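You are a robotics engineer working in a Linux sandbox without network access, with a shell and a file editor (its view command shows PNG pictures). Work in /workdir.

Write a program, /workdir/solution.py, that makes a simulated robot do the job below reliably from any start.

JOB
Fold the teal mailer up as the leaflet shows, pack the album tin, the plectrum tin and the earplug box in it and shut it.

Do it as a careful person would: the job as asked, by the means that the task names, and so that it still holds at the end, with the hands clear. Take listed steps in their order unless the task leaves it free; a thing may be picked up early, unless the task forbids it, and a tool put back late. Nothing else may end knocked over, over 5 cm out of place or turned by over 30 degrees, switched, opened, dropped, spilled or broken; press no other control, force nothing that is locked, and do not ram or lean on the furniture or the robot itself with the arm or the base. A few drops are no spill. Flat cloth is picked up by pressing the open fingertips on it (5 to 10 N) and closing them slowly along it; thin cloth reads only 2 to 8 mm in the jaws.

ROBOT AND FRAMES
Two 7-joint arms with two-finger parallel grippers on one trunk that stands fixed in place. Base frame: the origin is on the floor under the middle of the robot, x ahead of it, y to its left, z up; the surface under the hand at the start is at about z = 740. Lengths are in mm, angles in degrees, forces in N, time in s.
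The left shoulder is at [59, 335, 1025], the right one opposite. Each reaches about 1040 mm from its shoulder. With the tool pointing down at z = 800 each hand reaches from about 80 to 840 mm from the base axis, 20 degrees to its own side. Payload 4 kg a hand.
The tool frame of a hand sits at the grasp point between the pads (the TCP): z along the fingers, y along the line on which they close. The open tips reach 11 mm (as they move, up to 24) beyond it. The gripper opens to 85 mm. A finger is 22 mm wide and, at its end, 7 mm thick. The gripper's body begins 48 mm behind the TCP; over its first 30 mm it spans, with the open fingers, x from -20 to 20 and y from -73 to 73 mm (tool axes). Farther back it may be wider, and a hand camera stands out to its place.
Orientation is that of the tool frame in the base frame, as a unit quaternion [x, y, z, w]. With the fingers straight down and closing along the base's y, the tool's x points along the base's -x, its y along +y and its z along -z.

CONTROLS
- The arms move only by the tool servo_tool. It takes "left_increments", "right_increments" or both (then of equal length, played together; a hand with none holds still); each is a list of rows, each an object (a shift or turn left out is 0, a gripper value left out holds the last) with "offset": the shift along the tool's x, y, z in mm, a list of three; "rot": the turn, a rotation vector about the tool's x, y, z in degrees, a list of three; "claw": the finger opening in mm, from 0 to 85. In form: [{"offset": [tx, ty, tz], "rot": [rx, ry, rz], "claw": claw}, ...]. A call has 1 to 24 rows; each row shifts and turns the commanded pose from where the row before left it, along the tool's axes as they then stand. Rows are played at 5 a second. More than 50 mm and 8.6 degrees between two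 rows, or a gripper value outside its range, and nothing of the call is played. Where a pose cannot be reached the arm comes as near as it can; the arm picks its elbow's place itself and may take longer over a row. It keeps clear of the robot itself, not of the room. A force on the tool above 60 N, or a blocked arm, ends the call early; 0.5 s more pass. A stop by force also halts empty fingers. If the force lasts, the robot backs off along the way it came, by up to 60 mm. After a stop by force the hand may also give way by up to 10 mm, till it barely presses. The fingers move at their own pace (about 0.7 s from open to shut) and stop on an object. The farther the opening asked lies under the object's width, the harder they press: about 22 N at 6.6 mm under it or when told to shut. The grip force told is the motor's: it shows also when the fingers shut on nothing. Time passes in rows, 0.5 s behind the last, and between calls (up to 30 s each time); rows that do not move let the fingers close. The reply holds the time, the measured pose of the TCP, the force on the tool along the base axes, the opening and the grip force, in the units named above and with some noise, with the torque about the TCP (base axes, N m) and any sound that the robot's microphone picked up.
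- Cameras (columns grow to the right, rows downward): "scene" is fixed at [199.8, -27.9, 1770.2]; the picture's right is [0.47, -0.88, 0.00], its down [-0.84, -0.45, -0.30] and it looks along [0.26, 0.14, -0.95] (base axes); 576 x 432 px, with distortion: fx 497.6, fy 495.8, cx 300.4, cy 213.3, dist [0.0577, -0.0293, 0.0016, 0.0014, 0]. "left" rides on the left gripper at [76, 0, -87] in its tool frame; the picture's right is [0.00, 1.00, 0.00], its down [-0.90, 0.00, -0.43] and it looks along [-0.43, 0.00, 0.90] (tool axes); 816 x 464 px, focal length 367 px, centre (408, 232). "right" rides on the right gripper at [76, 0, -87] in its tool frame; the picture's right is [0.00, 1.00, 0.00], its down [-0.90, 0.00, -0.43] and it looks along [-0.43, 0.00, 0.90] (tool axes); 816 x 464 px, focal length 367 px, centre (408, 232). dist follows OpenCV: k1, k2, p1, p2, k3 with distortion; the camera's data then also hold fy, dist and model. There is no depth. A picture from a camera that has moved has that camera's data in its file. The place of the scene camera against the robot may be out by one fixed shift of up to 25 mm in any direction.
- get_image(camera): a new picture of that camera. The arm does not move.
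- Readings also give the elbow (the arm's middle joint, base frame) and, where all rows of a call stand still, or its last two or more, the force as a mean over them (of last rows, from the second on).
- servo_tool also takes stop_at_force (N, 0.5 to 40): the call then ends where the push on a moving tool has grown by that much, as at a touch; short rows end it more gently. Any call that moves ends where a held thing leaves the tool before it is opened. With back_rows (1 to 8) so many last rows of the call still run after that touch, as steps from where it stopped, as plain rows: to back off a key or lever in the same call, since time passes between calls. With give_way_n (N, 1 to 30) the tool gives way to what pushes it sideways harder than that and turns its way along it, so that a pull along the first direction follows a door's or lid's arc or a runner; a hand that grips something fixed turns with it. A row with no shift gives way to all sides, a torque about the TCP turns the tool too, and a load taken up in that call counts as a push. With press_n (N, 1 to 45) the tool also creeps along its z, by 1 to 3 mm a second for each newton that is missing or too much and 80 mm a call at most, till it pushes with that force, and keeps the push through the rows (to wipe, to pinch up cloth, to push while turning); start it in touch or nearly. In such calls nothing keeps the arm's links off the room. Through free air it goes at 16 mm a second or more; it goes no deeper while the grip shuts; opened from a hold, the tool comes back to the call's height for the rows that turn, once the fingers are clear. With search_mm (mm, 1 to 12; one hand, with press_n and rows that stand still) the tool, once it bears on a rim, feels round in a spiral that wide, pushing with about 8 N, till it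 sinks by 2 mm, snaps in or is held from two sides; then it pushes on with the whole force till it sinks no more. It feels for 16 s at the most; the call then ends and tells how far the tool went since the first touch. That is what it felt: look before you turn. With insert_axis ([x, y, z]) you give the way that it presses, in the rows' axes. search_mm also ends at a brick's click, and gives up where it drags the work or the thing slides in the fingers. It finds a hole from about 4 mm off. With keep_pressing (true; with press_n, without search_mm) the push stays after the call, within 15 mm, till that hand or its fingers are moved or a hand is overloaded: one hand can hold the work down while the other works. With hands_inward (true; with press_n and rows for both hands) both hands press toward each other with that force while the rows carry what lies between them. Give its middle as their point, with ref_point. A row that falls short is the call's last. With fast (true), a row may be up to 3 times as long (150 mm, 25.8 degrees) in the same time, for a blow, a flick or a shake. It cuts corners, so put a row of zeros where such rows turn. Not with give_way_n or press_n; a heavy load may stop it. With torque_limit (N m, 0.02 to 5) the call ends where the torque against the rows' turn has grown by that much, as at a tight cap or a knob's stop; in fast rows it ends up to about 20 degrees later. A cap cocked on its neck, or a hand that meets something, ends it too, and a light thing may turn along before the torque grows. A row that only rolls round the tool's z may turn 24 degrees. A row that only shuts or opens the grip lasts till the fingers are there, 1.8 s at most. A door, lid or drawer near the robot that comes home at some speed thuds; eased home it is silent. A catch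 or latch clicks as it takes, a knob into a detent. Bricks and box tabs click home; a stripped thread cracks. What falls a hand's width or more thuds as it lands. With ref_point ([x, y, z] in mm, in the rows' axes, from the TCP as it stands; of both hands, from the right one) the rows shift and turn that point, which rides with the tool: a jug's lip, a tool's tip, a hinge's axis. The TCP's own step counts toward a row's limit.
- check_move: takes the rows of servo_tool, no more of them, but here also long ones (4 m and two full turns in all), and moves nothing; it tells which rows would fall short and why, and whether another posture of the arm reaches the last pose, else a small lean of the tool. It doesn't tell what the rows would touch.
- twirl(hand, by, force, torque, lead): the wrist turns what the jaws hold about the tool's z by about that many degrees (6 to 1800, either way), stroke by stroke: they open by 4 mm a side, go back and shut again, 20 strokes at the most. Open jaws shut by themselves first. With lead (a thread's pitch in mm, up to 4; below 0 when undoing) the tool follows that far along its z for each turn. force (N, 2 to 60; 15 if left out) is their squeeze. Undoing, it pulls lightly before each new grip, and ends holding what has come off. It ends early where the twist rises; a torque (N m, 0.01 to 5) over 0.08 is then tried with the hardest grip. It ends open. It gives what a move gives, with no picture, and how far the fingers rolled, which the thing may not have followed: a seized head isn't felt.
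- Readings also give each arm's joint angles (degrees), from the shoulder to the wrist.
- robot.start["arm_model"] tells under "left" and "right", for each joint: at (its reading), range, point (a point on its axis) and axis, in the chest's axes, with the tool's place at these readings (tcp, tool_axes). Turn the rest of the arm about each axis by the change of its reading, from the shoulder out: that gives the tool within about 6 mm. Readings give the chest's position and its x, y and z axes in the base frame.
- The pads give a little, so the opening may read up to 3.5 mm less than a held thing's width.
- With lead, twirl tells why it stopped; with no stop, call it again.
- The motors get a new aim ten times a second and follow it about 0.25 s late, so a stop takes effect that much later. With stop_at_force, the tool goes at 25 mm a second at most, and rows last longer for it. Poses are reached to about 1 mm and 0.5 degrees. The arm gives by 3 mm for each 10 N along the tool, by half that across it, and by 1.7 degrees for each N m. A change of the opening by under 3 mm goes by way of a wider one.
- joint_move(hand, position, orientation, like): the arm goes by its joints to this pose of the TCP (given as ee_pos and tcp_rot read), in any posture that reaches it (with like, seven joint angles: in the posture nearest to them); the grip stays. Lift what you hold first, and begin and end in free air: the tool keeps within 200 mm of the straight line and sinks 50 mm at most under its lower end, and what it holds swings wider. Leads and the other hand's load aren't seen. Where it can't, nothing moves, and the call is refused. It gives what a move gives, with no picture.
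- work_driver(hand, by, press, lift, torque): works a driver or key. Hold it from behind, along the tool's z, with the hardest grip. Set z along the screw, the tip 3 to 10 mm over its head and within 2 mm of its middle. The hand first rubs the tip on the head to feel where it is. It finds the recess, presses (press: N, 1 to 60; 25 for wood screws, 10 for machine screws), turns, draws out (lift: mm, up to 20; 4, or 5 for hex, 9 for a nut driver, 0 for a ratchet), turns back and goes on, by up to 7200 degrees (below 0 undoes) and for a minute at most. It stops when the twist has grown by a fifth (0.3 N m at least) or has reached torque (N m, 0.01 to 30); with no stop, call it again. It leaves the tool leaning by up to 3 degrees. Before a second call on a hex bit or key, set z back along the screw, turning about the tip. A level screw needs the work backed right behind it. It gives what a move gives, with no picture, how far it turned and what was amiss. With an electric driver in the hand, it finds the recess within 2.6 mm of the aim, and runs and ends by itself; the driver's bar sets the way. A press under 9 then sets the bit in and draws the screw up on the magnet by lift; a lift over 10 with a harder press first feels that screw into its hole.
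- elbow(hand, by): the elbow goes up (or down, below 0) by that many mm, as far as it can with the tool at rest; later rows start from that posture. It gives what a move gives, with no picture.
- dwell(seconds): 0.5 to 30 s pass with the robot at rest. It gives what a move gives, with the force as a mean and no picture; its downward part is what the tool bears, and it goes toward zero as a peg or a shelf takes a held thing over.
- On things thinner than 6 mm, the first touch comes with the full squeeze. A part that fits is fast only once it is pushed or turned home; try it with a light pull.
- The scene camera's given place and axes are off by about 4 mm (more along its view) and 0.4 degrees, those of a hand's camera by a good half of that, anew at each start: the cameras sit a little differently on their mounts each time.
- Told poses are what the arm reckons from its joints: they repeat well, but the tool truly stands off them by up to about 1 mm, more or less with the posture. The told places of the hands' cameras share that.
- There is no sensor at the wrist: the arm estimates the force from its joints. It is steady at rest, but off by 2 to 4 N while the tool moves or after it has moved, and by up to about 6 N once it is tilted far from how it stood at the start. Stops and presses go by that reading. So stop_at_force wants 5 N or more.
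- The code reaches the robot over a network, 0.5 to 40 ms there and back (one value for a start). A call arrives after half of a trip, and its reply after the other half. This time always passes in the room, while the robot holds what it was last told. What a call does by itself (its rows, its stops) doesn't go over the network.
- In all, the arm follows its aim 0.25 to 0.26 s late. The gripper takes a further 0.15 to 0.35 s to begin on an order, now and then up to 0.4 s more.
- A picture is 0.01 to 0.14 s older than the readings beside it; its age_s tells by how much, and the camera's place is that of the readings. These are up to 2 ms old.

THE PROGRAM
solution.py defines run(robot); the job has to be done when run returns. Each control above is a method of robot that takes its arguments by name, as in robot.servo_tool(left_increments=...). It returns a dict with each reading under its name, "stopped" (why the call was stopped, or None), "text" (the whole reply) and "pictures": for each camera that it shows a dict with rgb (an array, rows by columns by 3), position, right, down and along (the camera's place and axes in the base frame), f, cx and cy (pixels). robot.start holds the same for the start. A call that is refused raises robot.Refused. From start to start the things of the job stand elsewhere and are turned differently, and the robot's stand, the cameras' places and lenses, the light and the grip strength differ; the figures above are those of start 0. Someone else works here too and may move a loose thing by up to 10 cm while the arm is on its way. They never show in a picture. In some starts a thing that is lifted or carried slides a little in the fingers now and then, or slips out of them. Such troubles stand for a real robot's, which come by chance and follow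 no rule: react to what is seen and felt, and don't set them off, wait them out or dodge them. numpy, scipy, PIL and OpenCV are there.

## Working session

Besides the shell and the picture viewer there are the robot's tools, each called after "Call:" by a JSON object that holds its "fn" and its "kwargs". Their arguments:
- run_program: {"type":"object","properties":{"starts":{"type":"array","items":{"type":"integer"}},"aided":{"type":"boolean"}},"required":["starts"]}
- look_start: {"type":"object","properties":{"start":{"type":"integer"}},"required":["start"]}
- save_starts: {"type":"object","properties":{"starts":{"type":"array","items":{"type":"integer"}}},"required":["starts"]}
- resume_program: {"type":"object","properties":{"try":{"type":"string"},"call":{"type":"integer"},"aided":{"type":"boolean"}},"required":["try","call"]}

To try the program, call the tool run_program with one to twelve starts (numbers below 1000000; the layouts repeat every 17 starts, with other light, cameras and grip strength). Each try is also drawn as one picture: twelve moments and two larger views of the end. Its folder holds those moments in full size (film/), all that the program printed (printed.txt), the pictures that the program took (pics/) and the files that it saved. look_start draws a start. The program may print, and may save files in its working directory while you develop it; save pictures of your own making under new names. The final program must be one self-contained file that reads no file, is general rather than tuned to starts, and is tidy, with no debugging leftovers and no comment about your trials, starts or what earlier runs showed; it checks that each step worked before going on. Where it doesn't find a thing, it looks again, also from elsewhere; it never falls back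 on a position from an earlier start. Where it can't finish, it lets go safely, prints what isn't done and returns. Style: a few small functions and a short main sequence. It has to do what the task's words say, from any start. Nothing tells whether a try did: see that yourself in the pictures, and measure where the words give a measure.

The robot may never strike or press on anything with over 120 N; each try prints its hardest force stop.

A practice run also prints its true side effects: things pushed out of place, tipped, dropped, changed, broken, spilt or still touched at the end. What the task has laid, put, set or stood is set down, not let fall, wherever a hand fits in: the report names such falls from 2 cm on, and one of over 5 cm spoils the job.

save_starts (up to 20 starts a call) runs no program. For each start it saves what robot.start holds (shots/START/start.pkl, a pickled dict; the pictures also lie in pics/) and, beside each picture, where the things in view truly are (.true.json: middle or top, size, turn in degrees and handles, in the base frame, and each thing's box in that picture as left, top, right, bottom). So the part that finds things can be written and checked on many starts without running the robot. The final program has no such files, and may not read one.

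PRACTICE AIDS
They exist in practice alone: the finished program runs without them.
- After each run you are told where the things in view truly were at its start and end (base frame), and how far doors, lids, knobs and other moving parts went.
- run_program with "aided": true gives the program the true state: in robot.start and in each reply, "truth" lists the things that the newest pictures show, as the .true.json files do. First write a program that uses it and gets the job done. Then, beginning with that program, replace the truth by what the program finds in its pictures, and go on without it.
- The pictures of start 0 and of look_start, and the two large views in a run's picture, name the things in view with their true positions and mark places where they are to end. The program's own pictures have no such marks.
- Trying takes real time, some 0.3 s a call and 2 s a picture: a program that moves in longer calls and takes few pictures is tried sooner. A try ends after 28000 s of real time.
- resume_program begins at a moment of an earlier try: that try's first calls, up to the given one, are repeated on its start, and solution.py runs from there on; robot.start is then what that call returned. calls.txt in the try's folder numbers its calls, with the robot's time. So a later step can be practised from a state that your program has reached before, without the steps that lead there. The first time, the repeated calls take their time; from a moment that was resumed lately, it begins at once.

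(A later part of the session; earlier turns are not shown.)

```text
truly, at the end (base frame, mm): teal mailer middle [485.0, 48.0, 741.0], turned -91.0 degrees; album tin middle [486.0, 46.0, 751.0], turned 0.0 degrees; plectrum tin middle [487.0, 47.0, 767.0], turned 179.0 degrees; earplug box middle [487.0, 45.0, 783.0], turned -1.0 degrees; teal mailer right wall top middle [484.0, -32.0, 813.0], turned to 88.0 degrees (shut 90.0, open 0.0); teal mailer right outer wall middle [484.0, -35.0, 777.0], turned to 89.6 degrees (shut 90.0, open 0.0); teal mailer right inner wall middle [484.0, -28.0, 778.0], turned to 91.4 degrees (shut 90.0, open 0.0); teal mailer left wall top middle [486.0, 128.0, 812.0], turned to 92.8 degrees (shut 90.0, open 0.0); teal mailer right front ear middle [453.0, -32.0, 776.0], turned to 89.5 degrees (shut 90.0, open 0.0); teal mailer right lid wing middle [486.0, -23.0, 784.0], turned to 93.1 degrees (shut 90.0, open 0.0); teal mailer left lid wing middle [488.0, 119.0, 784.0], turned to 92.5 degrees (shut 90.0, open 0.0); teal mailer left outer wall middle [486.0, 132.0, 777.0], turned to 89.6 degrees (shut 90.0, open 0.0); teal mailer left inner wall middle [486.0, 124.0, 777.0], turned to 86.6 degrees (shut 90.0, open 0.0); teal mailer lid middle [485.0, 48.0, 810.0], turned to 91.8 degrees (shut 90.0, open 0.0); teal mailer back wall middle [538.0, 47.0, 777.0], turned to 90.7 degrees (shut 90.0, open 0.0); teal mailer tuck flap middle [434.0, 49.0, 776.0], turned to 87.8 degrees (shut 90.0, open 0.0)
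truly, parts that move: teal mailer right inner wall turns from 90 (shut) to 0 (open) degrees: 0 at the start, 0 to 109.7 on the way, 91.4 at the end; teal mailer right wall top turns from 90 (shut) to 0 (open) degrees: 0 at the start, -0.1 to 96 on the way, 88 at the end; teal mailer right outer wall turns from 90 (shut) to 0 (open) degrees: -0 at the start, -0 to 90.4 on the way, 89.6 at the end; teal mailer right back ear turns from 90 (shut) to 0 (open) degrees: 0 at the start, -29.2 to 150.3 on the way, 89.5 at the end; teal mailer right front ear turns from 90 (shut) to 0 (open) degrees: -0 at the start, -30.1 to 144.7 on the way, 89.5 at the end; teal mailer left inner wall turns from 90 (shut) to 0 (open) degrees: 0 at the start, 0 to 108.6 on the way, 86.6 at the end; teal mailer right lid wing turns from 90 (shut) to 0 (open) degrees: 0 at the start, -1.7 to 159.8 on the way, 93.1 at the end; teal mailer left wall top turns from 90 (shut) to 0 (open) degrees: 0 at the start, -1 to 99.1 on the way, 92.8 at the end
The mailer is folded, packed and shut.

start 218: the program ran to its end; ended at 345 s after 101 calls; force stops 0; side effects: none; picture: runs/049_start218/film.png
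truly, at the start (base frame, mm): teal mailer middle [419.0, 101.0, 741.0], turned -69.0 degrees; album tin middle [312.0, 439.0, 748.0], turned -102.0 degrees; teal mailer inside top [422.0, 103.0, 743.0], turned -69.0 degrees; plectrum tin middle [548.0, 483.0, 748.0], turned -34.0 degrees; earplug box middle [374.0, -169.0, 748.0], turned -41.0 degrees; teal mailer front wall middle [335.0, 69.0, 741.0], turned to 0.0 degrees (shut 90.0, open 0.0); teal mailer right front ear middle [374.0, -27.0, 741.0], turned to -0.0 degrees (shut 90.0, open 0.0); teal mailer right outer wall middle [461.0, -10.0, 741.0], turned to -0.0 degrees (shut 90.0, open 0.0); teal mailer right wall top middle [475.0, -46.0, 741.0], turned to 0.0 degrees (shut 90.0, open 0.0); teal mailer left front ear middle [299.0, 167.0, 741.0], turned to -0.0 degrees (shut 90.0, open 0.0); teal mailer right inner wall middle [489.0, -82.0, 741.0], turned to 0.0 degrees (shut 90.0, open 0.0); teal mailer back wall middle [502.0, 133.0, 741.0], turned to -0.0 degrees (shut 90.0, open 0.0); teal mailer right back ear middle [538.0, 36.0, 741.0], turned to 0.0 degrees (shut 90.0, open 0.0); teal mailer left outer wall middle [376.0, 212.0, 741.0], turned to -0.0 degrees (shut 90.0, open 0.0); teal mailer left back ear middle [464.0, 230.0, 741.0], turned to 0.0 degrees (shut 90.0, open 0.0); teal mailer left wall top middle [362.0, 249.0, 741.0], turned to 0.0 degrees (shut 90.0, open 0.0)
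truly, at the end (base frame, mm): teal mailer middle [419.0, 101.0, 741.0], turned -69.0 degrees; album tin middle [312.0, 439.0, 748.0], turned -102.0 degrees; teal mailer inside top [422.0, 103.0, 743.0], turned -69.0 degrees; plectrum tin middle [548.0, 483.0, 748.0], turned -34.0 degrees; earplug box middle [374.0, -169.0, 748.0], turned -41.0 degrees; teal mailer left outer wall middle [376.0, 212.0, 741.0], turned to -0.0 degrees (shut 90.0, open 0.0); teal mailer left back ear middle [464.0, 230.0, 741.0], turned to 0.0 degrees (shut 90.0, open 0.0); teal mailer back wall middle [502.0, 133.0, 741.0], turned to -0.0 degrees (shut 90.0, open 0.0); teal mailer right inner wall middle [489.0, -82.0, 741.0], turned to 0.0 degrees (shut 90.0, open 0.0); teal mailer left wall top middle [362.0, 249.0, 741.0], turned to 0.0 degrees (shut 90.0, open 0.0); teal mailer left front ear middle [299.0, 167.0, 741.0], turned to -0.0 degrees (shut 90.0, open 0.0); teal mailer front wall middle [335.0, 69.0, 741.0], turned to 0.0 degrees (shut 90.0, open 0.0); teal mailer right wall top middle [475.0, -46.0, 741.0], turned to 0.0 degrees (shut 90.0, open 0.0); teal mailer right front ear middle [374.0, -27.0, 741.0], turned to -0.0 degrees (shut 90.0, open 0.0); teal mailer left inner wall middle [348.0, 284.0, 741.0], turned to 0.0 degrees (shut 90.0, open 0.0); teal mailer right outer wall middle [461.0, -10.0, 741.0], turned to -0.0 degrees (shut 90.0, open 0.0)
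truly, parts that move: teal mailer front wall turns from 90 (shut) to 0 (open) degrees: 0 at the start, 0 to 0 on the way, 0 at the end; teal mailer right front ear turns from 90 (shut) to 0 (open) degrees: -0 at the start, -0 to -0 on the way, -0 at the end; teal mailer right outer wall turns from 90 (shut) to 0 (open) degrees: -0 at the start, -0 to -0 on the way, -0 at the end; teal mailer right wall top turns from 90 (shut) to 0 (open) degrees: 0 at the start, 0 to 0 on the way, 0 at the end; teal mailer left front ear turns from 90 (shut) to 0 (open) degrees: -0 at the start, -0 to -0 on the way, -0 at the end; teal mailer right inner wall turns from 90 (shut) to 0 (open) degrees: 0 at the start, 0 to 0 on the way, 0 at the end; teal mailer back wall turns from 90 (shut) to 0 (open) degrees: -0 at the start, -0 to -0 on the way, -0 at the end; teal mailer right back ear turns from 90 (shut) to 0 (open) degrees: 0 at the start, 0 to 0 on the way, 0 at the end
Could not fold the back wall up: not everything was found on the table.
Could not fold the back wall up: not everything was found on the table.
Could not fold the back wall up: not everything was found on the table.
Could not fold the back wall up: not everything was found on the table.
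Could not fold the back wall up: not everything was found on the table.
Could not fold the back wall up: not everything was found on the table.
Could not fold the back wall up: not everything was found on the table.
Not done: fold the back wall up, fold the front wall up, fold the right side, fold the left side, pack the album tin, pack the plectrum tin, pack the earplug box, fold the tuck flap and the wings, shut the lid.

start 219: the program ran to its end; ended at 726 s after 324 calls; force stops 0; side effects: none; picture: runs/049_start219/film.png
truly, at the start (base frame, mm): teal mailer middle [357.0, 23.0, 741.0], turned -118.0 degrees; album tin middle [610.0, 171.0, 748.0], turned -84.0 degrees; teal mailer inside top [361.0, 21.0, 743.0], turned -118.0 degrees; plectrum tin middle [311.0, 308.0, 748.0], turned 51.0 degrees; earplug box middle [395.0, -360.0, 748.0], turned 48.0 degrees; teal mailer right lid wing middle [467.0, -147.0, 741.0], turned to 0.0 degrees (shut 90.0, open 0.0); teal mailer tuck flap middle [588.0, -100.0, 741.0], turned to -0.0 degrees (shut 90.0, open 0.0); teal mailer lid middle [514.0, -60.0, 741.0], turned to -0.0 degrees (shut 90.0, open 0.0); teal mailer right back ear middle [386.0, -110.0, 741.0], turned to 0.0 degrees (shut 90.0, open 0.0); teal mailer back wall middle [437.0, -19.0, 741.0], turned to -0.0 degrees (shut 90.0, open 0.0); teal mailer left lid wing middle [560.0, 26.0, 741.0], turned to 0.0 degrees (shut 90.0, open 0.0); teal mailer left inner wall middle [450.0, 196.0, 741.0], turned to 0.0 degrees (shut 90.0, open 0.0); teal mailer left wall top middle [432.0, 162.0, 741.0], turned to 0.0 degrees (shut 90.0, open 0.0); teal mailer left outer wall middle [413.0, 128.0, 741.0], turned to -0.0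 degrees (shut 90.0, open 0.0); teal mailer left back ear middle [484.0, 73.0, 741.0], turned to 0.0 degrees (shut 90.0, open 0.0); teal mailer right outer wall middle [301.0, -82.0, 741.0], turned to -0.0 degrees (shut 90.0, open 0.0)
truly, at the end (base frame, mm): teal mailer middle [477.0, 4.0, 741.0], turned -90.0 degrees; album tin middle [479.0, 5.0, 751.0], turned -180.0 degrees; earplug box middle [479.0, 4.0, 783.0], turned 180.0 degrees; teal mailer right wall top middle [477.0, -76.0, 812.0], turned to 92.7 degrees (shut 90.0, open 0.0); teal mailer right outer wall middle [477.0, -80.0, 777.0], turned to 89.6 degrees (shut 90.0, open 0.0); teal mailer right inner wall middle [477.0, -72.0, 777.0], turned to 86.7 degrees (shut 90.0, open 0.0); teal mailer right front ear middle [447.0, -76.0, 775.0], turned to 89.5 degrees (shut 90.0, open 0.0); teal mailer right lid wing middle [480.0, -67.0, 784.0], turned to 93.0 degrees (shut 90.0, open 0.0); teal mailer left wall top middle [477.0, 84.0, 812.0], turned to 92.6 degrees (shut 90.0, open 0.0); teal mailer left lid wing middle [481.0, 75.0, 784.0], turned to 93.1 degrees (shut 90.0, open 0.0); teal mailer left outer wall middle [477.0, 88.0, 777.0], turned to 89.6 degrees (shut 90.0, open 0.0); teal mailer left inner wall middle [477.0, 80.0, 777.0], turned to 86.8 degrees (shut 90.0, open 0.0); teal mailer lid middle [479.0, 4.0, 810.0], turned to 92.6 degrees (shut 90.0, open 0.0); teal mailer back wall middle [531.0, 4.0, 777.0], turned to 89.9 degrees (shut 90.0, open 0.0); teal mailer tuck flap middle [426.0, 4.0, 776.0], turned to 87.0 degrees (shut 90.0, open 0.0); teal mailer front wall middle [423.0, 4.0, 777.0], turned to 90.4 degrees (shut 90.0, open 0.0)
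truly, parts that move: teal mailer right lid wing turns from 90 (shut) to 0 (open) degrees: 0 at the start, -5 to 160.5 on the way, 93 at the end; teal mailer tuck flap turns from 90 (shut) to 0 (open) degrees: -0 at the start, -0 to 109.7 on the way, 87 at the end; teal mailer lid turns from 90 (shut) to 0 (open) degrees: -0 at the start, -53.4 to 92.7 on the way, 92.6 at the end; teal mailer right back ear turns from 90 (shut) to 0 (open) degrees: 0 at the start, -21.5 to 155.9 on the way, 89.5 at the end; teal mailer back wall turns from 90 (shut) to 0 (open) degrees: -0 at the start, -0 to 89.9 on the way, 89.9 at the end; teal mailer left lid wing turns from 90 (shut) to 0 (open) degrees: 0 at the start, 0 to 160.8 on the way, 93.1 at the end; teal mailer left inner wall turns from 90 (shut) to 0 (open) degrees: 0 at the start, 0 to 109 on the way, 86.8 at the end; teal mailer left wall top turns from 90 (shut) to 0 (open) degrees: 0 at the start, -0.9 to 99 on the way, 92.6 at the end
Could not fold the front wall up: the front wall does not stay up.
The mailer is folded, packed and shut.

start 220: the program ran to its end; ended at 650 s after 292 calls; force stops 0; side effects: none; picture: runs/049_start220/film.png
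truly, at the start (base frame, mm): teal mailer middle [573.0, -48.0, 741.0], turned -132.0 degrees; album tin middle [450.0, 226.0, 748.0], turned -22.0 degrees; teal mailer inside top [576.0, -51.0, 743.0], turned -132.0 degrees; plectrum tin middle [824.0, 259.0, 748.0], turned -117.0 degrees; earplug box middle [600.0, -357.0, 748.0], turned 41.0 degrees; teal mailer right inner wall middle [441.0, -193.0, 741.0], turned to 0.0 degrees (shut 90.0, open 0.0); teal mailer right wall top middle [467.0, -165.0, 741.0], turned to 0.0 degrees (shut 90.0, open 0.0); teal mailer right outer wall middle [493.0, -136.0, 741.0], turned to -0.0 degrees (shut 90.0, open 0.0); teal mailer left front ear middle [578.0, 88.0, 741.0], turned to -0.0 degrees (shut 90.0, open 0.0); teal mailer right front ear middle [438.0, -66.0, 741.0], turned to -0.0 degrees (shut 90.0, open 0.0); teal mailer right back ear middle [568.0, -184.0, 741.0], turned to 0.0 degrees (shut 90.0, open 0.0); teal mailer front wall middle [507.0, 12.0, 741.0], turned to 0.0 degrees (shut 90.0, open 0.0); teal mailer left outer wall middle [654.0, 40.0, 741.0], turned to -0.0 degrees (shut 90.0, open 0.0); teal mailer left wall top middle [680.0, 68.0, 741.0], turned to 0.0 degrees (shut 90.0, open 0.0); teal mailer left inner wall middle [706.0, 96.0, 741.0], turned to 0.0 degrees (shut 90.0, open 0.0); teal mailer back wall middle [639.0, -109.0, 741.0], turned to -0.0 degrees (shut 90.0, open 0.0)
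truly, at the end (base frame, mm): teal mailer middle [529.0, -1.0, 741.0], turned -90.0 degrees; album tin middle [532.0, -1.0, 751.0], turned 0.0 degrees; earplug box middle [530.0, -2.0, 783.0], turned -180.0 degrees; teal mailer right wall top middle [529.0, -81.0, 812.0], turned to 91.3 degrees (shut 90.0, open 0.0); teal mailer right outer wall middle [529.0, -84.0, 777.0], turned to 89.6 degrees (shut 90.0, open 0.0); teal mailer right front ear middle [497.0, -81.0, 777.0], turned to 89.5 degrees (shut 90.0, open 0.0); teal mailer right inner wall middle [529.0, -77.0, 777.0], turned to 88.1 degrees (shut 90.0, open 0.0); teal mailer left wall top middle [529.0, 80.0, 812.0], turned to 92.2 degrees (shut 90.0, open 0.0); teal mailer right lid wing middle [531.0, -71.0, 784.0], turned to 93.3 degrees (shut 90.0, open 0.0); teal mailer left lid wing middle [531.0, 71.0, 784.0], turned to 90.5 degrees (shut 90.0, open 0.0); teal mailer left outer wall middle [529.0, 83.0, 777.0], turned to 89.6 degrees (shut 90.0, open 0.0); teal mailer left inner wall middle [529.0, 76.0, 777.0], turned to 87.3 degrees (shut 90.0, open 0.0); teal mailer left front ear middle [496.0, 79.0, 777.0], turned to 89.5 degrees (shut 90.0, open 0.0); teal mailer lid middle [529.0, -1.0, 810.0], turned to 91.5 degrees (shut 90.0, open 0.0); teal mailer back wall middle [582.0, 0.0, 777.0], turned to 90.9 degrees (shut 90.0, open 0.0); teal mailer tuck flap middle [478.0, -1.0, 776.0], turned to 88.0 degrees (shut 90.0, open 0.0)
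truly, parts that move: teal mailer right inner wall turns from 90 (shut) to 0 (open) degrees: 0 at the start, 0 to 109.7 on the way, 88.1 at the end; teal mailer right wall top turns from 90 (shut) to 0 (open) degrees: 0 at the start, -0.1 to 98.1 on the way, 91.3 at the end; teal mailer right outer wall turns from 90 (shut) to 0 (open) degrees: -0 at the start, -0 to 90.3 on the way, 89.6 at the end; teal mailer left front ear turns from 90 (shut) to 0 (open) degrees: -0 at the start, -29.8 to 149.4 on the way, 89.5 at the end; teal mailer right front ear turns from 90 (shut) to 0 (open) degrees: -0 at the start, -29.8 to 146.6 on the way, 89.5 at the end; teal mailer right back ear turns from 90 (shut) to 0 (open) degrees: 0 at the start, -27.8 to 150.4 on the way, 89.5 at the end; teal mailer front wall turns from 90 (shut) to 0 (open) degrees: 0 at the start, 0 to 149.3 on the way, 85.7 at the end; teal mailer left outer wall turns from 90 (shut) to 0 (open) degrees: -0 at the start, -1.1 to 90.3 on the way, 89.6 at the end
The mailer is folded, packed and shut.

start 221: the program ran to its end; ended at 671 s after 300 calls; force stops 0; side effects: none; picture: runs/049_start221/film.png
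truly, at the start (base frame, mm): teal mailer middle [502.0, -71.0, 741.0], turned -40.0 degrees; album tin middle [371.0, 342.0, 748.0], turned -149.0 degrees; teal mailer inside top [505.0, -68.0, 743.0], turned -40.0 degrees; plectrum tin middle [530.0, 225.0, 748.0], turned 132.0 degrees; earplug box middle [585.0, -318.0, 748.0], turned -102.0 degrees; teal mailer right front ear middle [525.0, -205.0, 741.0], turned to -0.0 degrees (shut 90.0, open 0.0); teal mailer front wall middle [445.0, -139.0, 741.0], turned to 0.0 degrees (shut 90.0, open 0.0); teal mailer right outer wall middle [593.0, -148.0, 741.0], turned to -0.0 degrees (shut 90.0, open 0.0); teal mailer right wall top middle [623.0, -173.0, 741.0], turned to 0.0 degrees (shut 90.0, open 0.0); teal mailer right inner wall middle [652.0, -198.0, 741.0], turned to 0.0 degrees (shut 90.0, open 0.0); teal mailer left lid wing middle [541.0, 128.0, 741.0], turned to 0.0 degrees (shut 90.0, open 0.0); teal mailer right back ear middle [638.0, -71.0, 741.0], turned to 0.0 degrees (shut 90.0, open 0.0); teal mailer left front ear middle [366.0, -71.0, 741.0], turned to -0.0 degrees (shut 90.0, open 0.0); teal mailer back wall middle [560.0, -3.0, 741.0], turned to -0.0 degrees (shut 90.0, open 0.0); teal mailer left back ear middle [480.0, 63.0, 741.0], turned to 0.0 degrees (shut 90.0, open 0.0); teal mailer left outer wall middle [411.0, 6.0, 741.0], turned to -0.0 degrees (shut 90.0, open 0.0)
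truly, at the end (base frame, mm): teal mailer middle [484.0, 4.0, 741.0], turned -91.0 degrees; album tin middle [487.0, 6.0, 751.0], turned 178.0 degrees; earplug box middle [489.0, 4.0, 783.0], turned -1.0 degrees; teal mailer right wall top middle [483.0, -76.0, 812.0], turned to 94.6 degrees (shut 90.0, open 0.0); teal mailer right outer wall middle [483.0, -79.0, 777.0], turned to 89.6 degrees (shut 90.0, open 0.0); teal mailer left wall top middle [486.0, 84.0, 812.0], turned to 92.4 degrees (shut 90.0, open 0.0); teal mailer right inner wall middle [483.0, -72.0, 777.0], turned to 84.8 degrees (shut 90.0, open 0.0); teal mailer right front ear middle [453.0, -75.0, 776.0], turned to 89.5 degrees (shut 90.0, open 0.0); teal mailer right lid wing middle [486.0, -66.0, 784.0], turned to 93.8 degrees (shut 90.0, open 0.0); teal mailer left lid wing middle [489.0, 75.0, 784.0], turned to 93.2 degrees (shut 90.0, open 0.0); teal mailer left outer wall middle [486.0, 88.0, 777.0], turned to 89.6 degrees (shut 90.0, open 0.0); teal mailer left inner wall middle [486.0, 80.0, 777.0], turned to 87.0 degrees (shut 90.0, open 0.0); teal mailer lid middle [486.0, 4.0, 810.0], turned to 92.3 degrees (shut 90.0, open 0.0); key switch middle [487.0, -495.0, 754.0], turned -90.0 degrees; key switch middle [437.0, -495.0, 754.0], turned -90.0 degrees; teal mailer back wall middle [538.0, 3.0, 777.0], turned to 90.2 degrees (shut 90.0, open 0.0)
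truly, parts that move: teal mailer right front ear turns from 90 (shut) to 0 (open) degrees: -0 at the start, -38.3 to 144.8 on the way, 89.5 at the end; teal mailer front wall turns from 90 (shut) to 0 (open) degrees: 0 at the start, 0 to 151.4 on the way, 90.1 at the end; teal mailer right outer wall turns from 90 (shut) to 0 (open) degrees: -0 at the start, -0 to 90.3 on the way, 89.6 at the end; teal mailer right wall top turns from 90 (shut) to 0 (open) degrees: 0 at the start, -0.1 to 98.8 on the way, 94.6 at the end; teal mailer right inner wall turns from 90 (shut) to 0 (open) degrees: 0 at the start, -0.1 to 109.2 on the way, 84.8 at the end; teal mailer left lid wing turns from 90 (shut) to 0 (open) degrees: 0 at the start, 0 to 160.6 on the way, 93.2 at the end; teal mailer right back ear turns from 90 (shut) to 0 (open) degrees: 0 at the start, -28.7 to 152 on the way, 89.5 at the end; teal mailer left front ear turns from 90 (shut) to 0 (open) degrees: -0 at the start, -38.3 to 148.5 on the way, 89.5 at the end
The mailer is folded, packed and shut.

start 222: the program ran to its end; ended at 658 s after 303 calls; force stops 0; side effects: none; picture: runs/049_start222/film.png
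truly, at the start (base frame, mm): teal mailer middle [429.0, -82.0, 741.0], turned -85.0 degrees; album tin middle [444.0, 276.0, 748.0], turned -146.0 degrees; teal mailer inside top [433.0, -81.0, 743.0], turned -85.0 degrees; plectrum tin middle [640.0, 144.0, 748.0], turned -165.0 degrees; earplug box middle [663.0, -289.0, 748.0], turned 156.0 degrees; teal mailer right back ear middle [526.0, -178.0, 741.0], turned to 0.0 degrees (shut 90.0, open 0.0); teal mailer right outer wall middle [440.0, -200.0, 741.0], turned to -0.0 degrees (shut 90.0, open 0.0); teal mailer right wall top middle [443.0, -239.0, 741.0], turned to 0.0 degrees (shut 90.0, open 0.0); teal mailer right inner wall middle [446.0, -277.0, 741.0], turned to 0.0 degrees (shut 90.0, open 0.0); teal mailer right lid wing middle [614.0, -165.0, 741.0], turned to 0.0 degrees (shut 90.0, open 0.0); teal mailer back wall middle [519.0, -74.0, 741.0], turned to -0.0 degrees (shut 90.0, open 0.0); teal mailer right front ear middle [351.0, -193.0, 741.0], turned to -0.0 degrees (shut 90.0, open 0.0); teal mailer left inner wall middle [413.0, 114.0, 741.0], turned to 0.0 degrees (shut 90.0, open 0.0); teal mailer lid middle [606.0, -67.0, 741.0], turned to -0.0 degrees (shut 90.0, open 0.0); teal mailer left back ear middle [508.0, 29.0, 741.0], turned to 0.0 degrees (shut 90.0, open 0.0); teal mailer left wall top middle [416.0, 76.0, 741.0], turned to 0.0 degrees (shut 90.0, open 0.0)
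truly, at the end (base frame, mm): teal mailer middle [486.0, 4.0, 741.0], turned -88.0 degrees; album tin middle [491.0, 2.0, 751.0], turned -178.0 degrees; earplug box middle [488.0, 3.0, 783.0], turned -178.0 degrees; teal mailer right wall top middle [489.0, -76.0, 813.0], turned to 89.0 degrees (shut 90.0, open 0.0); teal mailer right outer wall middle [489.0, -79.0, 777.0], turned to 89.6 degrees (shut 90.0, open 0.0); teal mailer right front ear middle [459.0, -77.0, 776.0], turned to 89.5 degrees (shut 90.0, open 0.0); teal mailer right inner wall middle [489.0, -72.0, 778.0], turned to 90.4 degrees (shut 90.0, open 0.0); teal mailer left wall top middle [483.0, 84.0, 812.0], turned to 92.5 degrees (shut 90.0, open 0.0); teal mailer right lid wing middle [491.0, -67.0, 784.0], turned to 92.1 degrees (shut 90.0, open 0.0); teal mailer left lid wing middle [485.0, 75.0, 784.0], turned to 93.0 degrees (shut 90.0, open 0.0); teal mailer left outer wall middle [483.0, 88.0, 777.0], turned to 89.6 degrees (shut 90.0, open 0.0); teal mailer left inner wall middle [483.0, 81.0, 777.0], turned to 86.9 degrees (shut 90.0, open 0.0); teal mailer lid middle [486.0, 4.0, 810.0], turned to 91.3 degrees (shut 90.0, open 0.0); teal mailer back wall middle [539.0, 6.0, 777.0], turned to 91.1 degrees (shut 90.0, open 0.0); teal mailer tuck flap middle [435.0, 2.0, 776.0], turned to 88.4 degrees (shut 90.0, open 0.0); teal mailer front wall middle [432.0, 2.0, 777.0], turned to 89.2 degrees (shut 90.0, open 0.0)
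truly, parts that move: teal mailer right back ear turns from 90 (shut) to 0 (open) degrees: 0 at the start, -36.9 to 150.8 on the way, 89.5 at the end; teal mailer right outer wall turns from 90 (shut) to 0 (open) degrees: -0 at the start, -0.1 to 90.3 on the way, 89.6 at the end; teal mailer right wall top turns from 90 (shut) to 0 (open) degrees: 0 at the start, -0.1 to 95.4 on the way, 89 at the end; teal mailer right inner wall turns from 90 (shut) to 0 (open) degrees: 0 at the start, -0.1 to 109.8 on the way, 90.4 at the end; teal mailer right lid wing turns from 90 (shut) to 0 (open) degrees: 0 at the start, -1.7 to 159.1 on the way, 92.1 at the end; teal mailer back wall turns from 90 (shut) to 0 (open) degrees: -0 at the start, -0 to 91.1 on the way, 91.1 at the end; teal mailer right front ear turns from 90 (shut) to 0 (open) degrees: -0 at the start, -38.8 to 141.9 on the way, 89.5 at the end; teal mailer left inner wall turns from 90 (shut) to 0 (open) degrees: 0 at the start, 0 to 109.4 on the way, 86.9 at the end
The mailer is folded, packed and shut.

start 223: the program ran to its end; ended at 631 s after 280 calls; force stops 0; side effects: none; picture: runs/049_start223/film.png
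truly, at the start (base frame, mm): teal mailer middle [406.0, 10.0, 741.0], turned -111.0 degrees; album tin middle [388.0, 336.0, 748.0], turned -154.0 degrees; teal mailer inside top [409.0, 9.0, 743.0], turned -111.0 degrees; plectrum tin middle [542.0, 280.0, 748.0], turned -9.0 degrees; earplug box middle [522.0, -356.0, 748.0], turned -160.0 degrees; teal mailer right lid wing middle [535.0, -145.0, 741.0], turned to 0.0 degrees (shut 90.0, open 0.0); teal mailer right back ear middle [450.0, -118.0, 741.0], turned to 0.0 degrees (shut 90.0, open 0.0); teal mailer left inner wall middle [476.0, 193.0, 741.0], turned to 0.0 degrees (shut 90.0, open 0.0); teal mailer lid middle [571.0, -53.0, 741.0], turned to -0.0 degrees (shut 90.0, open 0.0); teal mailer right wall top middle [349.0, -137.0, 741.0], turned to 0.0 degrees (shut 90.0, open 0.0); teal mailer right outer wall middle [363.0, -101.0, 741.0], turned to -0.0 degrees (shut 90.0, open 0.0); teal mailer right inner wall middle [335.0, -172.0, 741.0], turned to 0.0 degrees (shut 90.0, open 0.0); teal mailer back wall middle [489.0, -22.0, 741.0], turned to -0.0 degrees (shut 90.0, open 0.0); teal mailer left wall top middle [462.0, 158.0, 741.0], turned to 0.0 degrees (shut 90.0, open 0.0); teal mailer tuck flap middle [650.0, -84.0, 741.0], turned to -0.0 degrees (shut 90.0, open 0.0); teal mailer left outer wall middle [448.0, 121.0, 741.0], turned to -0.0 degrees (shut 90.0, open 0.0)
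truly, at the end (base frame, mm): teal mailer middle [484.0, 5.0, 741.0], turned -89.0 degrees; album tin middle [488.0, 7.0, 751.0], turned 180.0 degrees; earplug box middle [487.0, 5.0, 783.0], turned -179.0 degrees; teal mailer right wall top middle [486.0, -75.0, 812.0], turned to 92.3 degrees (shut 90.0, open 0.0); teal mailer right outer wall middle [486.0, -79.0, 777.0], turned to 89.6 degrees (shut 90.0, open 0.0); teal mailer right front ear middle [454.0, -76.0, 777.0], turned to 89.5 degrees (shut 90.0, open 0.0); teal mailer left wall top middle [482.0, 85.0, 812.0], turned to 92.0 degrees (shut 90.0, open 0.0); teal mailer right inner wall middle [486.0, -72.0, 777.0], turned to 87.1 degrees (shut 90.0, open 0.0); teal mailer right lid wing middle [490.0, -66.0, 784.0], turned to 93.2 degrees (shut 90.0, open 0.0); teal mailer left lid wing middle [486.0, 75.0, 784.0], turned to 93.3 degrees (shut 90.0, open 0.0); teal mailer left outer wall middle [482.0, 88.0, 777.0], turned to 89.6 degrees (shut 90.0, open 0.0); teal mailer left inner wall middle [482.0, 81.0, 777.0], turned to 87.4 degrees (shut 90.0, open 0.0); teal mailer left front ear middle [450.0, 84.0, 777.0], turned to 89.5 degrees (shut 90.0, open 0.0); teal mailer lid middle [487.0, 5.0, 810.0], turned to 93.0 degrees (shut 90.0, open 0.0); key switch middle [437.0, -495.0, 754.0], turned -90.0 degrees; teal mailer back wall middle [539.0, 6.0, 777.0], turned to 89.2 degrees (shut 90.0, open 0.0)
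truly, parts that move: teal mailer right lid wing turns from 90 (shut) to 0 (open) degrees: 0 at the start, -2 to 160.4 on the way, 93.2 at the end; teal mailer right back ear turns from 90 (shut) to 0 (open) degrees: 0 at the start, -29 to 153.8 on the way, 89.5 at the end; teal mailer left inner wall turns from 90 (shut) to 0 (open) degrees: 0 at the start, 0 to 109.1 on the way, 87.4 at the end; teal mailer lid turns from 90 (shut) to 0 (open) degrees: -0 at the start, -53 to 93.4 on the way, 93 at the end; teal mailer right wall top turns from 90 (shut) to 0 (open) degrees: 0 at the start, -0.1 to 98.3 on the way, 92.3 at the end; teal mailer right outer wall turns from 90 (shut) to 0 (open) degrees: -0 at the start, -0 to 90.4 on the way, 89.6 at the end; teal mailer right inner wall turns from 90 (shut) to 0 (open) degrees: 0 at the start, 0 to 108.7 on the way, 87.1 at the end; teal mailer back wall turns from 90 (shut) to 0 (open) degrees: -0 at the start, -0 to 89.2 on the way, 89.2 at the end
The mailer is folded, packed and shut.
```

```bash
cd /workdir && sed -n '/seeing the table/,$p' src/b_see.py && cat src/c_know.py
```

```text
# ---------------------------------------------------------------- seeing the table

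def top_view(views, state, frame, half, step, layer="tone"):
    """The colours, against the table's own, in a frame's XY plane: columns run along X, rows along Y."""
    ticks = np.arange(-half, half + step / 2, step)
    grid = np.dstack([*np.meshgrid(ticks, ticks), np.zeros((len(ticks),) * 2)])
    tone, weight = 0, 1e-3
    for view in views:
        points = apply(view.from_base(state) @ frame, grid)
        share = cv2.blur(cv2.erode(view.sample(view.clear, points), np.ones((7, 7))), (5, 5))[..., None]
        tone, weight = tone + view.sample(getattr(view, layer), points) * share, weight + share
    return tone / weight


def paint(shapes, half_size, step):
    """A pattern of coloured polygons, laid out like a top view."""
    size = 2 * np.int32(np.divide(half_size, step)) + 1
    canvas = np.zeros((*size[::-1] * 8, 3), np.float32)
    for outline, tone in shapes:
        cv2.fillPoly(canvas, [np.int32((np.divide(outline, step) + size / 2) * 8)], tuple(map(float, tone)))
    return cv2.GaussianBlur(cv2.resize(canvas, size, interpolation=cv2.INTER_AREA), (0, 0), 0.7)


def best_match(plan, pattern, step, yaws):
    """How well a pattern fits a top view at best, and its pose in that view's frame."""
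    found, middle = [], (len(plan) - 1) / 2
    for yaw in yaws:
        turned = cv2.warpAffine(plan, cv2.getRotationMatrix2D((middle, middle), float(yaw), 1), plan.shape[:2])
        size = pattern.shape[1::-1]
        likeness = cv2.matchTemplate(turned, pattern, cv2.TM_CCOEFF_NORMED)
        contrast = cv2.matchTemplate(turned, pattern, cv2.TM_CCOEFF) / (pattern.var(axis=(0, 1)).sum() * np.prod(size))
        _, score, _, corner = cv2.minMaxLoc(likeness * np.clip(contrast / 0.4, 0, 1))
        found.append((score, turn(Z, yaw) @ shift((np.add(corner, np.subtract(size, 1) / 2) - middle) * step, 0)))
    return max(found, key=lambda match: match[0])


# name: length, width, colour of the top and of its print
ITEMS = {"album tin": (82, 50, (0, -0.85, -0.95), (0.3, 0.15, 0.1)),
         "plectrum tin": (60, 36, (0.2, 0, -0.9), (-0.35, -0.45, -0.9)),
         "earplug box": (66, 42, (0.22, 0.22, 0.2), (-0.3, -0.3, -0.3))}
ITEM_HEIGHT = 16


def item_pattern(name, step, margin):
    def oblong(x, y, middle=0):
        return np.array([(x, y), (-x, y), (-x, -y), (x, -y)]) + (0, middle)

    length, width, ground, ink = ITEMS[name]
    shadow, text = (oblong(length, width), SHADOW), np.mean([ground, ink], axis=0)
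    logo = np.array([(-0.48, 0.165), (0, 0.35), (0.48, 0.165), (0, -0.02)])
    label = [(logo * width, ink), (oblong(0.59, 0.07, -0.15) * width, text), (oblong(0.37, 0.03, -0.345) * width, text)]
    return paint([shadow, (oblong(length / 2, width / 2), ground), *label], (length / 2 + margin, width / 2 + margin), step)


def match_item(views, state, name, near, half, step, yaws, margin=7):
    """How well a thing's top is seen in a frame's plane, and its pose."""
    plan = top_view(views, state, near, half, step, "without_teal")
    score, pose = best_match(plan, item_pattern(name, step, margin), step, yaws)
    return score, near @ pose


def spot_item(views, state, name, near, half):
    """Where a thing's top is, within so much of a pose, or None."""
    _, rough = match_item(views, state, name, near, half, 2.5, range(0, 360, 12))
    score, pose = max((match_item([view], state, name, rough, 70, 1, range(-12, 13, 2)) for view in views), key=lambda m: m[0])
    return pose if score > 0.6 else None


def patches(views, state, near, half):
    """The pose and size of a box round each plain grey patch, and how full it is: below 0 for an island in a patch."""
    for view, limit in itertools.product(views, (0.1, 0.06, 0.03, 0.02)):
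        plan = cv2.GaussianBlur(top_view([view], state, near, half, 1), (0, 0), 0.8)
        plain = (np.linalg.norm(np.gradient(plan, axis=(0, 1)), axis=(0, 3)) < limit) & (np.ptp(plan, axis=2) < 0.25)
        plain = cv2.morphologyEx(np.uint8(plain), cv2.MORPH_OPEN, cv2.getStructuringElement(cv2.MORPH_ELLIPSE, (15, 15)))
        for outline in cv2.findContours(plain, cv2.RETR_LIST, cv2.CHAIN_APPROX_SIMPLE)[0]:
            middle, (a, b), yaw = cv2.minAreaRect(outline)
            pose = near @ shift(np.subtract(middle, half), 0) @ turn(Z, yaw + 90 * (b > a))
            red, green, _ = cv2.getRectSubPix(plan, (1, 1), middle)[0, 0]
            if green < red + 0.25:
                yield pose, max(a, b) + 6, min(a, b) + 6, -cv2.contourArea(outline, oriented=True) / (a * b + 1)


# ---------------------------------------------------------------- what is where

class Mailer:
    """The mailer as it was last seen."""

    def __init__(self, rig):
        self.rig, self.state = rig, dict.fromkeys([*PLACE, *FOLDS, *MOUNTS], 0.0)

    def __getitem__(self, key):
        return self.state[key]

    @property
    def frame(self):
        return frame_of(self.state)

    @property
    def lid(self):
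        """How far the lid leans forward from upright."""
        return self["back"] + self["lid"] - 90

    def locked(self, side):
        return self[f"{side} wall"] > 83

    def views(self, hands, state, low=False):
        station = on_table(max(state["x"] - (0 if low else 125), 340), state["y"], -90)
        pose = shift(262, 0, 150) @ attitude(180, 78) if low else shift(272, 0, 288) @ attitude(180, 57)
        return self.rig.views({hand: station @ hand.mirrored(pose) for hand in hands})

    def find(self, views):
        """Find the flat blank, and by it the errors of the cameras' mounts."""
        around = on_table(500, 0, 0, CARD)
        pattern = paint([(np.subtract(panel[3], (0, 85)), TEAL) for panel in PANELS.values()], (240, 220), 8)
        _, pose = best_match(top_view(views, self.state, around, 680, 8, "only_teal"), pattern, 8, range(0, 360, 4))
        pose = around @ pose @ shift(0, -85, 0)
        state, met = fit_edges(views, {**self.state, **place_of(pose)}, dict.fromkeys(PLACE, 30))
        if met > 0.2:
            self.state, met = fit_edges(views + self.views(self.rig.hands, state), state, {**dict.fromkeys(PLACE, 30), **MOUNTS})
        return met > 0.5

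    def look(self, hand=None, *outcomes):
        """Look with one hand or both. Each outcome gives likely angles: of the fold just worked, then of others that it moved."""
        guesses = [{**self.state, **outcome} for outcome in (*outcomes, {})]
        views = self.views([hand] if hand else self.rig.hands, guesses[0])
        if hand:
            views += self.views([hand], guesses[0], low=True)
        worked = list(outcomes[0] if outcomes else ())
        free = [fold for fold in FOLDS if " " not in fold or "wing" in fold or not self.locked(fold.split()[0])]
        slack = {**dict.fromkeys(PLACE, 20), **dict.fromkeys(free, 4), **dict.fromkeys(worked, 10)}
        restless, fits = dict.fromkeys([*worked[:1], "front", "lid", "flap"]), []
        for guess in guesses:
            state, met = fit_edges(views, guess, slack)
            fits.append((state, met))
            if met < 0.5:
                state = climb(views, guess, [*PLACE, "back", "lid"], (40, 20, 20, 10, 10, 5))
            fits.append(fit_edges(views, climb(views, state, restless, (64, 32, 22, 16, 11, 7)), slack))
        state, met = max(fits, key=lambda fit: merit(views, fit[0]) + 500 * fit[1])
        check(met > 0.35, "the mailer cannot be made out")
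        self.state = state


def search(rig):
    """More and more pictures of the table, taken from one place after another."""
    views = []
    for x, y, lean in ((430, 240, 20), (560, 240, -8), (520, 460, 8), (420, 160, 0)):
        lookout = shift(y, 0, 330) @ attitude(270, 0, lean)
        views += rig.views({hand: on_table(x, 0, -90) @ hand.mirrored(lookout) for hand in rig.hands})
        if len(views) > 2:
            yield views


def last_border(strip, places):
    """The last of the places, one for each row of a strip of a top view, at which the colour changes all across."""
    change = np.linalg.norm(np.median(strip[4:] - strip[:-4], axis=1), axis=1)
    borders = places[2:-2][change > max(0.2, 0.4 * change.max())]
    return borders[-1] - 6 if len(borders) else places[0]


class Table:
    """The table's front and right edges, the things still to pack, and what else stands on it."""

    def __init__(self, box):
        self.box, self.items, self.packed, self.shown = box, {}, {}, {}
        self.front = self.right = self.clutter = None

    def survey(self):
        for views in search(self.box.rig):
            if self.front is None and self.box.find(views):
                self.measure(views)
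            if self.front is not None and self.find_items(views):
                return
        raise Failed("not everything was found on the table")

    def measure(self, views):
        plan = top_view(views, self.box.state, on_table(500, 0, 0), 800, 4)
        ys = np.arange(-800, 801, 4)
        xs = ys + 500
        near, aside = (xs > 175) & (xs < 460), (ys > -640) & (ys < -160)
        self.front = last_border(plan[(ys > -280) & (ys < 600)][:, near].swapaxes(0, 1), xs[near])
        self.right = last_border(plan[aside][:, (xs > self.front + 20) & (xs < self.front + 440)], ys[aside])
        rows, columns = np.nonzero(cv2.erode(np.uint8(np.ptp(plan, axis=2) > 0.55), np.ones((3, 3)))[::3, ::3])
        coloured = np.column_stack([xs[::3][columns], ys[::3][rows]])
        self.clutter = coloured[(off_blank(coloured, self.box.frame) > 15) & (coloured > (self.front + 20, self.right + 20)).all(1)]

    def bears(self, pose):
        return self.front + 20 < pose[0, 3] < self.front + 470 and pose[1, 3] > self.right + 20

    def spot(self, views, name, near, half):
        """Where a thing lies, face up or else with its plain underside up, or None."""
        undersides = (pose for pose, *size, full in patches(views, self.box.state, near, half)
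                      if full > 0.87 and np.allclose(size, ITEMS[name][:2], atol=4.5) and self.bears(pose))
        top = spot_item(views, self.box.state, name, near, half)
        return next(undersides, None) if top is None else top

    def others(self, name):
        return np.vstack([self.clutter, *(pose[:2, 3] for other, pose in self.items.items() if other != name), (0, 0)])

    def stray(self, views, name):
        """Something near a missing thing's place that may be that thing standing on its edge, or None."""
        islands = (pose for pose, length, width, full in patches(views, self.box.state, self.items[name], 200)
                   if full < -0.5 and 40 < length < 140 and width > 22 and self.bears(pose))
        return next((pose for pose in islands if cdist([pose[:2, 3]], self.others(name)).min() > 80), None)

    def find_items(self, views):
        for name in (name for name in ITEMS if name not in self.packed):
            pose = self.spot(views, name, on_table(540, 50, 0, ITEM_HEIGHT), 700)
            if pose is None:
                return False
            self.items[name] = pose
            self.clutter = self.clutter[np.linalg.norm(self.clutter - pose[:2, 3], axis=1) > 75]
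        return True

    def places(self):
        """Where the blank is to lie so that the far end of its lid is in reach, and where it is then folded."""
        y = self.right + 400
        far = self.clutter[abs(self.clutter[:, 1] - y) < 160, 0].min(initial=1000)
        x = max(min(self.front + 105, 392, far - 385), self.front + 35, 335)
        y = max(min(y, -30, np.sqrt(max(712 ** 2 - (x + 256) ** 2, 0)) - 335), self.right + 245, -120)
        return on_table(x, y, -90), on_table(max(480, self.front + 165), np.clip(self.right + 400, 0, 100), -90)


# ---------------------------------------------------------------- making room

HULL = ConvexHull(np.vstack([panel[3] for panel in PANELS.values()]))
NOOKS = np.array([(129, 54.5, 0), (129, -54.5, 0), (-129, -54.5, 0), (-129, 54.5, 0)])  # between ears and side walls


def off_blank(points, frame):
    """About how far points of the table lie outside the flat blank."""
    return ((points - frame[:2, 3]) @ frame[:2, :2] @ HULL.equations[:, :2].T + HULL.equations[:, 2]).max(-1)


def route(start, goal, table):
    """Frames that take the flat blank from start to goal, with the fingertips on the table and in reach."""
    frames, sweep = [start], wrap(heading(goal) - heading(start))
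    for part in np.linspace(0, 1, 25)[1:-1]:
        x, y = start[:2, 3] + part * (goal[:2, 3] - start[:2, 3])
        spin = turn(Z, heading(start) + part * sweep)
        nook, low = apply(spin, NOOKS)[:, 0].max(), (HULL.points @ spin[:2, :2].T).min(0)
        best = max(table.front + 32 + nook, 180 - low[0], goal[0, 3]), max(y, table.right + 10 - low[1])
        ease = min(1, abs(sweep) * min(part, 1 - part) / 25)
        frames.append(on_table(x + ease * (best[0] - x), y + ease * (best[1] - y), heading(spin)))
    return frames + [goal]


def make_room(table, frames):
    """Move aside the things that lie on the blank's way, near the places of work or almost out of reach."""
    def room(points, hand):
        zones = [(frame, 62) for frame in frames] + [(frame, 85) for frame in table.places()]
        reach = np.linalg.norm(points - hand.shoulder, axis=-1)
        return np.min([off_blank(points, frame) - margin for frame, margin in zones] + [660 - reach], axis=0)

    spots, moved = np.mgrid[max(table.front + 60, 310):720:10, table.right + 45:700:10].reshape(2, -1).T, False
    for name, pose in list(table.items.items()):
        hand = hand_for(table.box, pose)
        if room(pose[:2, 3], hand) < 0:
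            gaps = room(spots, hand) - 18, cdist(spots, table.others(name)).min(1) - 120, cdist(spots, [hand.shoulder])[:, 0] - 310
            lack = -np.minimum(gaps, 0).sum(0)
            spot = spots[np.argmin(40 * lack + np.linalg.norm(spots - pose[:2, 3], axis=1))]
            move_item(table, name, on_table(*spot, 180, ITEM_HEIGHT))
            moved = True
    if moved:
        table.box.look()


def slide(rig, frames):
    """Take the flat blank through frames with a hand's fingertips in each of two opposite nooks."""
    middle = frames[len(frames) // 2]
    nook = NOOKS[apply(middle, NOOKS)[:, 1].argmin()]

    def way(hand, frame, z, gap):
        att = attitude(90 * round(wrap(hand.sign * 120 - heading(middle)) / 90))
        clear = np.sign(nook) * (abs(apply(att, (11, 7, 0))) + gap)
        return frame @ tips(hand.sign * (nook + clear) + z * Z, att)[0], 0

    descent = (100, 7), (14, 7), (3, 7), (-0.5, 7), (-0.5, 1.5)
    rig.play({hand: [way(hand, frames[0], *point) for point in descent] for hand in rig.hands})
    rig.play({hand: [way(hand, frame, *descent[-1]) for frame in frames[1:]] for hand in rig.hands}, step=14)
    rig.play({hand: [way(hand, frames[-1], *point) for point in descent[::-1]] for hand in rig.hands})


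def lay_out(box, table):
    goal, _ = table.places()
    for _ in range(5):
        make_room(table, route(box.frame, goal, table))
        sweep = abs(wrap(box["yaw"] + 90))
        if sweep < 4 and distance(box.frame, goal) < 9:
            return
        frames = route(box.frame, goal, table)[:13 if sweep > 95 else None]
        slide(box.rig, frames)
        box.look(None, place_of(frames[-1]))
    raise Failed("the blank does not follow the fingers")
```

```bash
cd /workdir && cat dev/lib.py && ls runs/049_start218/pics | grep png | head -16 | tr '\n' ' ' && python3 - <<'E'
from PIL import Image, ImageDraw
import glob
fs=sorted(glob.glob('/workdir/runs/049_start218/pics/*.png'))
fs=fs[2:11]
W=Image.new('RGB',(3*620,3*352))
for i,f in enumerate(fs):
    im=Image.open(f).convert('RGB').resize((620,352))
    ImageDraw.Draw(im).text((4,4),f.split('/')[-1],fill=(255,255,0))
    W.paste(im,((i%3)*620,(i//3)*352))
W.save('/tmp/a.png')
E
```

```text
import sys,pickle,glob,time,json,os
os.chdir('/workdir'); sys.path.insert(0,'/workdir/dev'); MOCK=1
for _f in sorted(glob.glob('src/[a-f]*.py')): exec(compile(open(_f).read(),_f,'exec'))
_s=open('dev/aid.py').read(); exec(_s[:_s.index('_call = Rig.call')])
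def hist(d): return pickle.load(open(glob.glob('runs/'+d)[0]+'/hist.pkl','rb'))
def blank_state(): return dict.fromkeys([*PLACE,*FOLDS,*MOUNTS],0.)
def views_of(h):
    out=[]
    for n,p in (h['pic'] or {}).items():
        if n!='scene': v=View(n,p); v.rgb=np.array(p['rgb']); out.append(v)
    return out
def draw(view,state,scale=2,span=3,crop=True):
    shown,across,miss=match_edges(view,state,span); p=view.pixels(strokes_at(view.panels(state))[0,shown])
    im=cv2.resize(view.rgb[:,:,::-1],None,fx=scale,fy=scale,interpolation=cv2.INTER_CUBIC)
    for q,m in zip(p,miss): cv2.circle(im,np.int32(((q+.5)*scale-.5)*16),16,(0,255,255) if abs(m)<2 else (0,0,255),-1,cv2.LINE_AA,4)
    if crop and len(p):
        a=np.maximum(0,(p.min(0)-15)*scale).astype(int); b=((p.max(0)+15)*scale).astype(int); im=im[a[1]:b[1],a[0]:b[0]]
    return im
def sheet(ims,cols,path='/tmp/a.png'):
    H=max(i.shape[0] for i in ims); W=max(i.shape[1] for i in ims); M=np.zeros((-(-len(ims)//cols)*H,cols*W,3),np.uint8)
    for k,im in enumerate(ims): M[k//cols*H:k//cols*H+im.shape[0],k%cols*W:k%cols*W+im.shape[1]]=im
    cv2.imwrite(path,M)
def run_data(d):
    """hist entries of a run; get_image entries get 'file'; every entry gets the true state so far"""
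    H=hist(d); files=sorted(f for f in glob.glob(glob.glob('runs/'+d)[0]+'/pics/*.png') if '/000_' not in f); shots=[h for h in H if h['control']=='get_image']
    files=files[len(files)-len(shots):]
    for h,f in zip(shots,files): assert h['camera'] in f; h['file']=f
    t={}; it={}
    for h in H:
        F,folds,items,_=true_state(h['reply']); t={**t,**folds,**(place_of(F) if F is not None else {})}; it={**it,**items}; h['true']=t; h['items']=it
    return H
def load_view(h):
    p=json.load(open(h['file'][:-4]+'.json')); p['rgb']=cv2.imread(h['file'])[:,:,::-1].copy(); v=View(h['camera'],p); v.rgb=p['rgb']; return v
000_left.png 000_right.png 000_scene.png 006_left.png 007_right.png 009_left.png 010_right.png 013_left.png 014_right.png 017_left.png 018_right.png 021_left.png 022_right.png 027_left.png 028_right.png 031_left.png 
```

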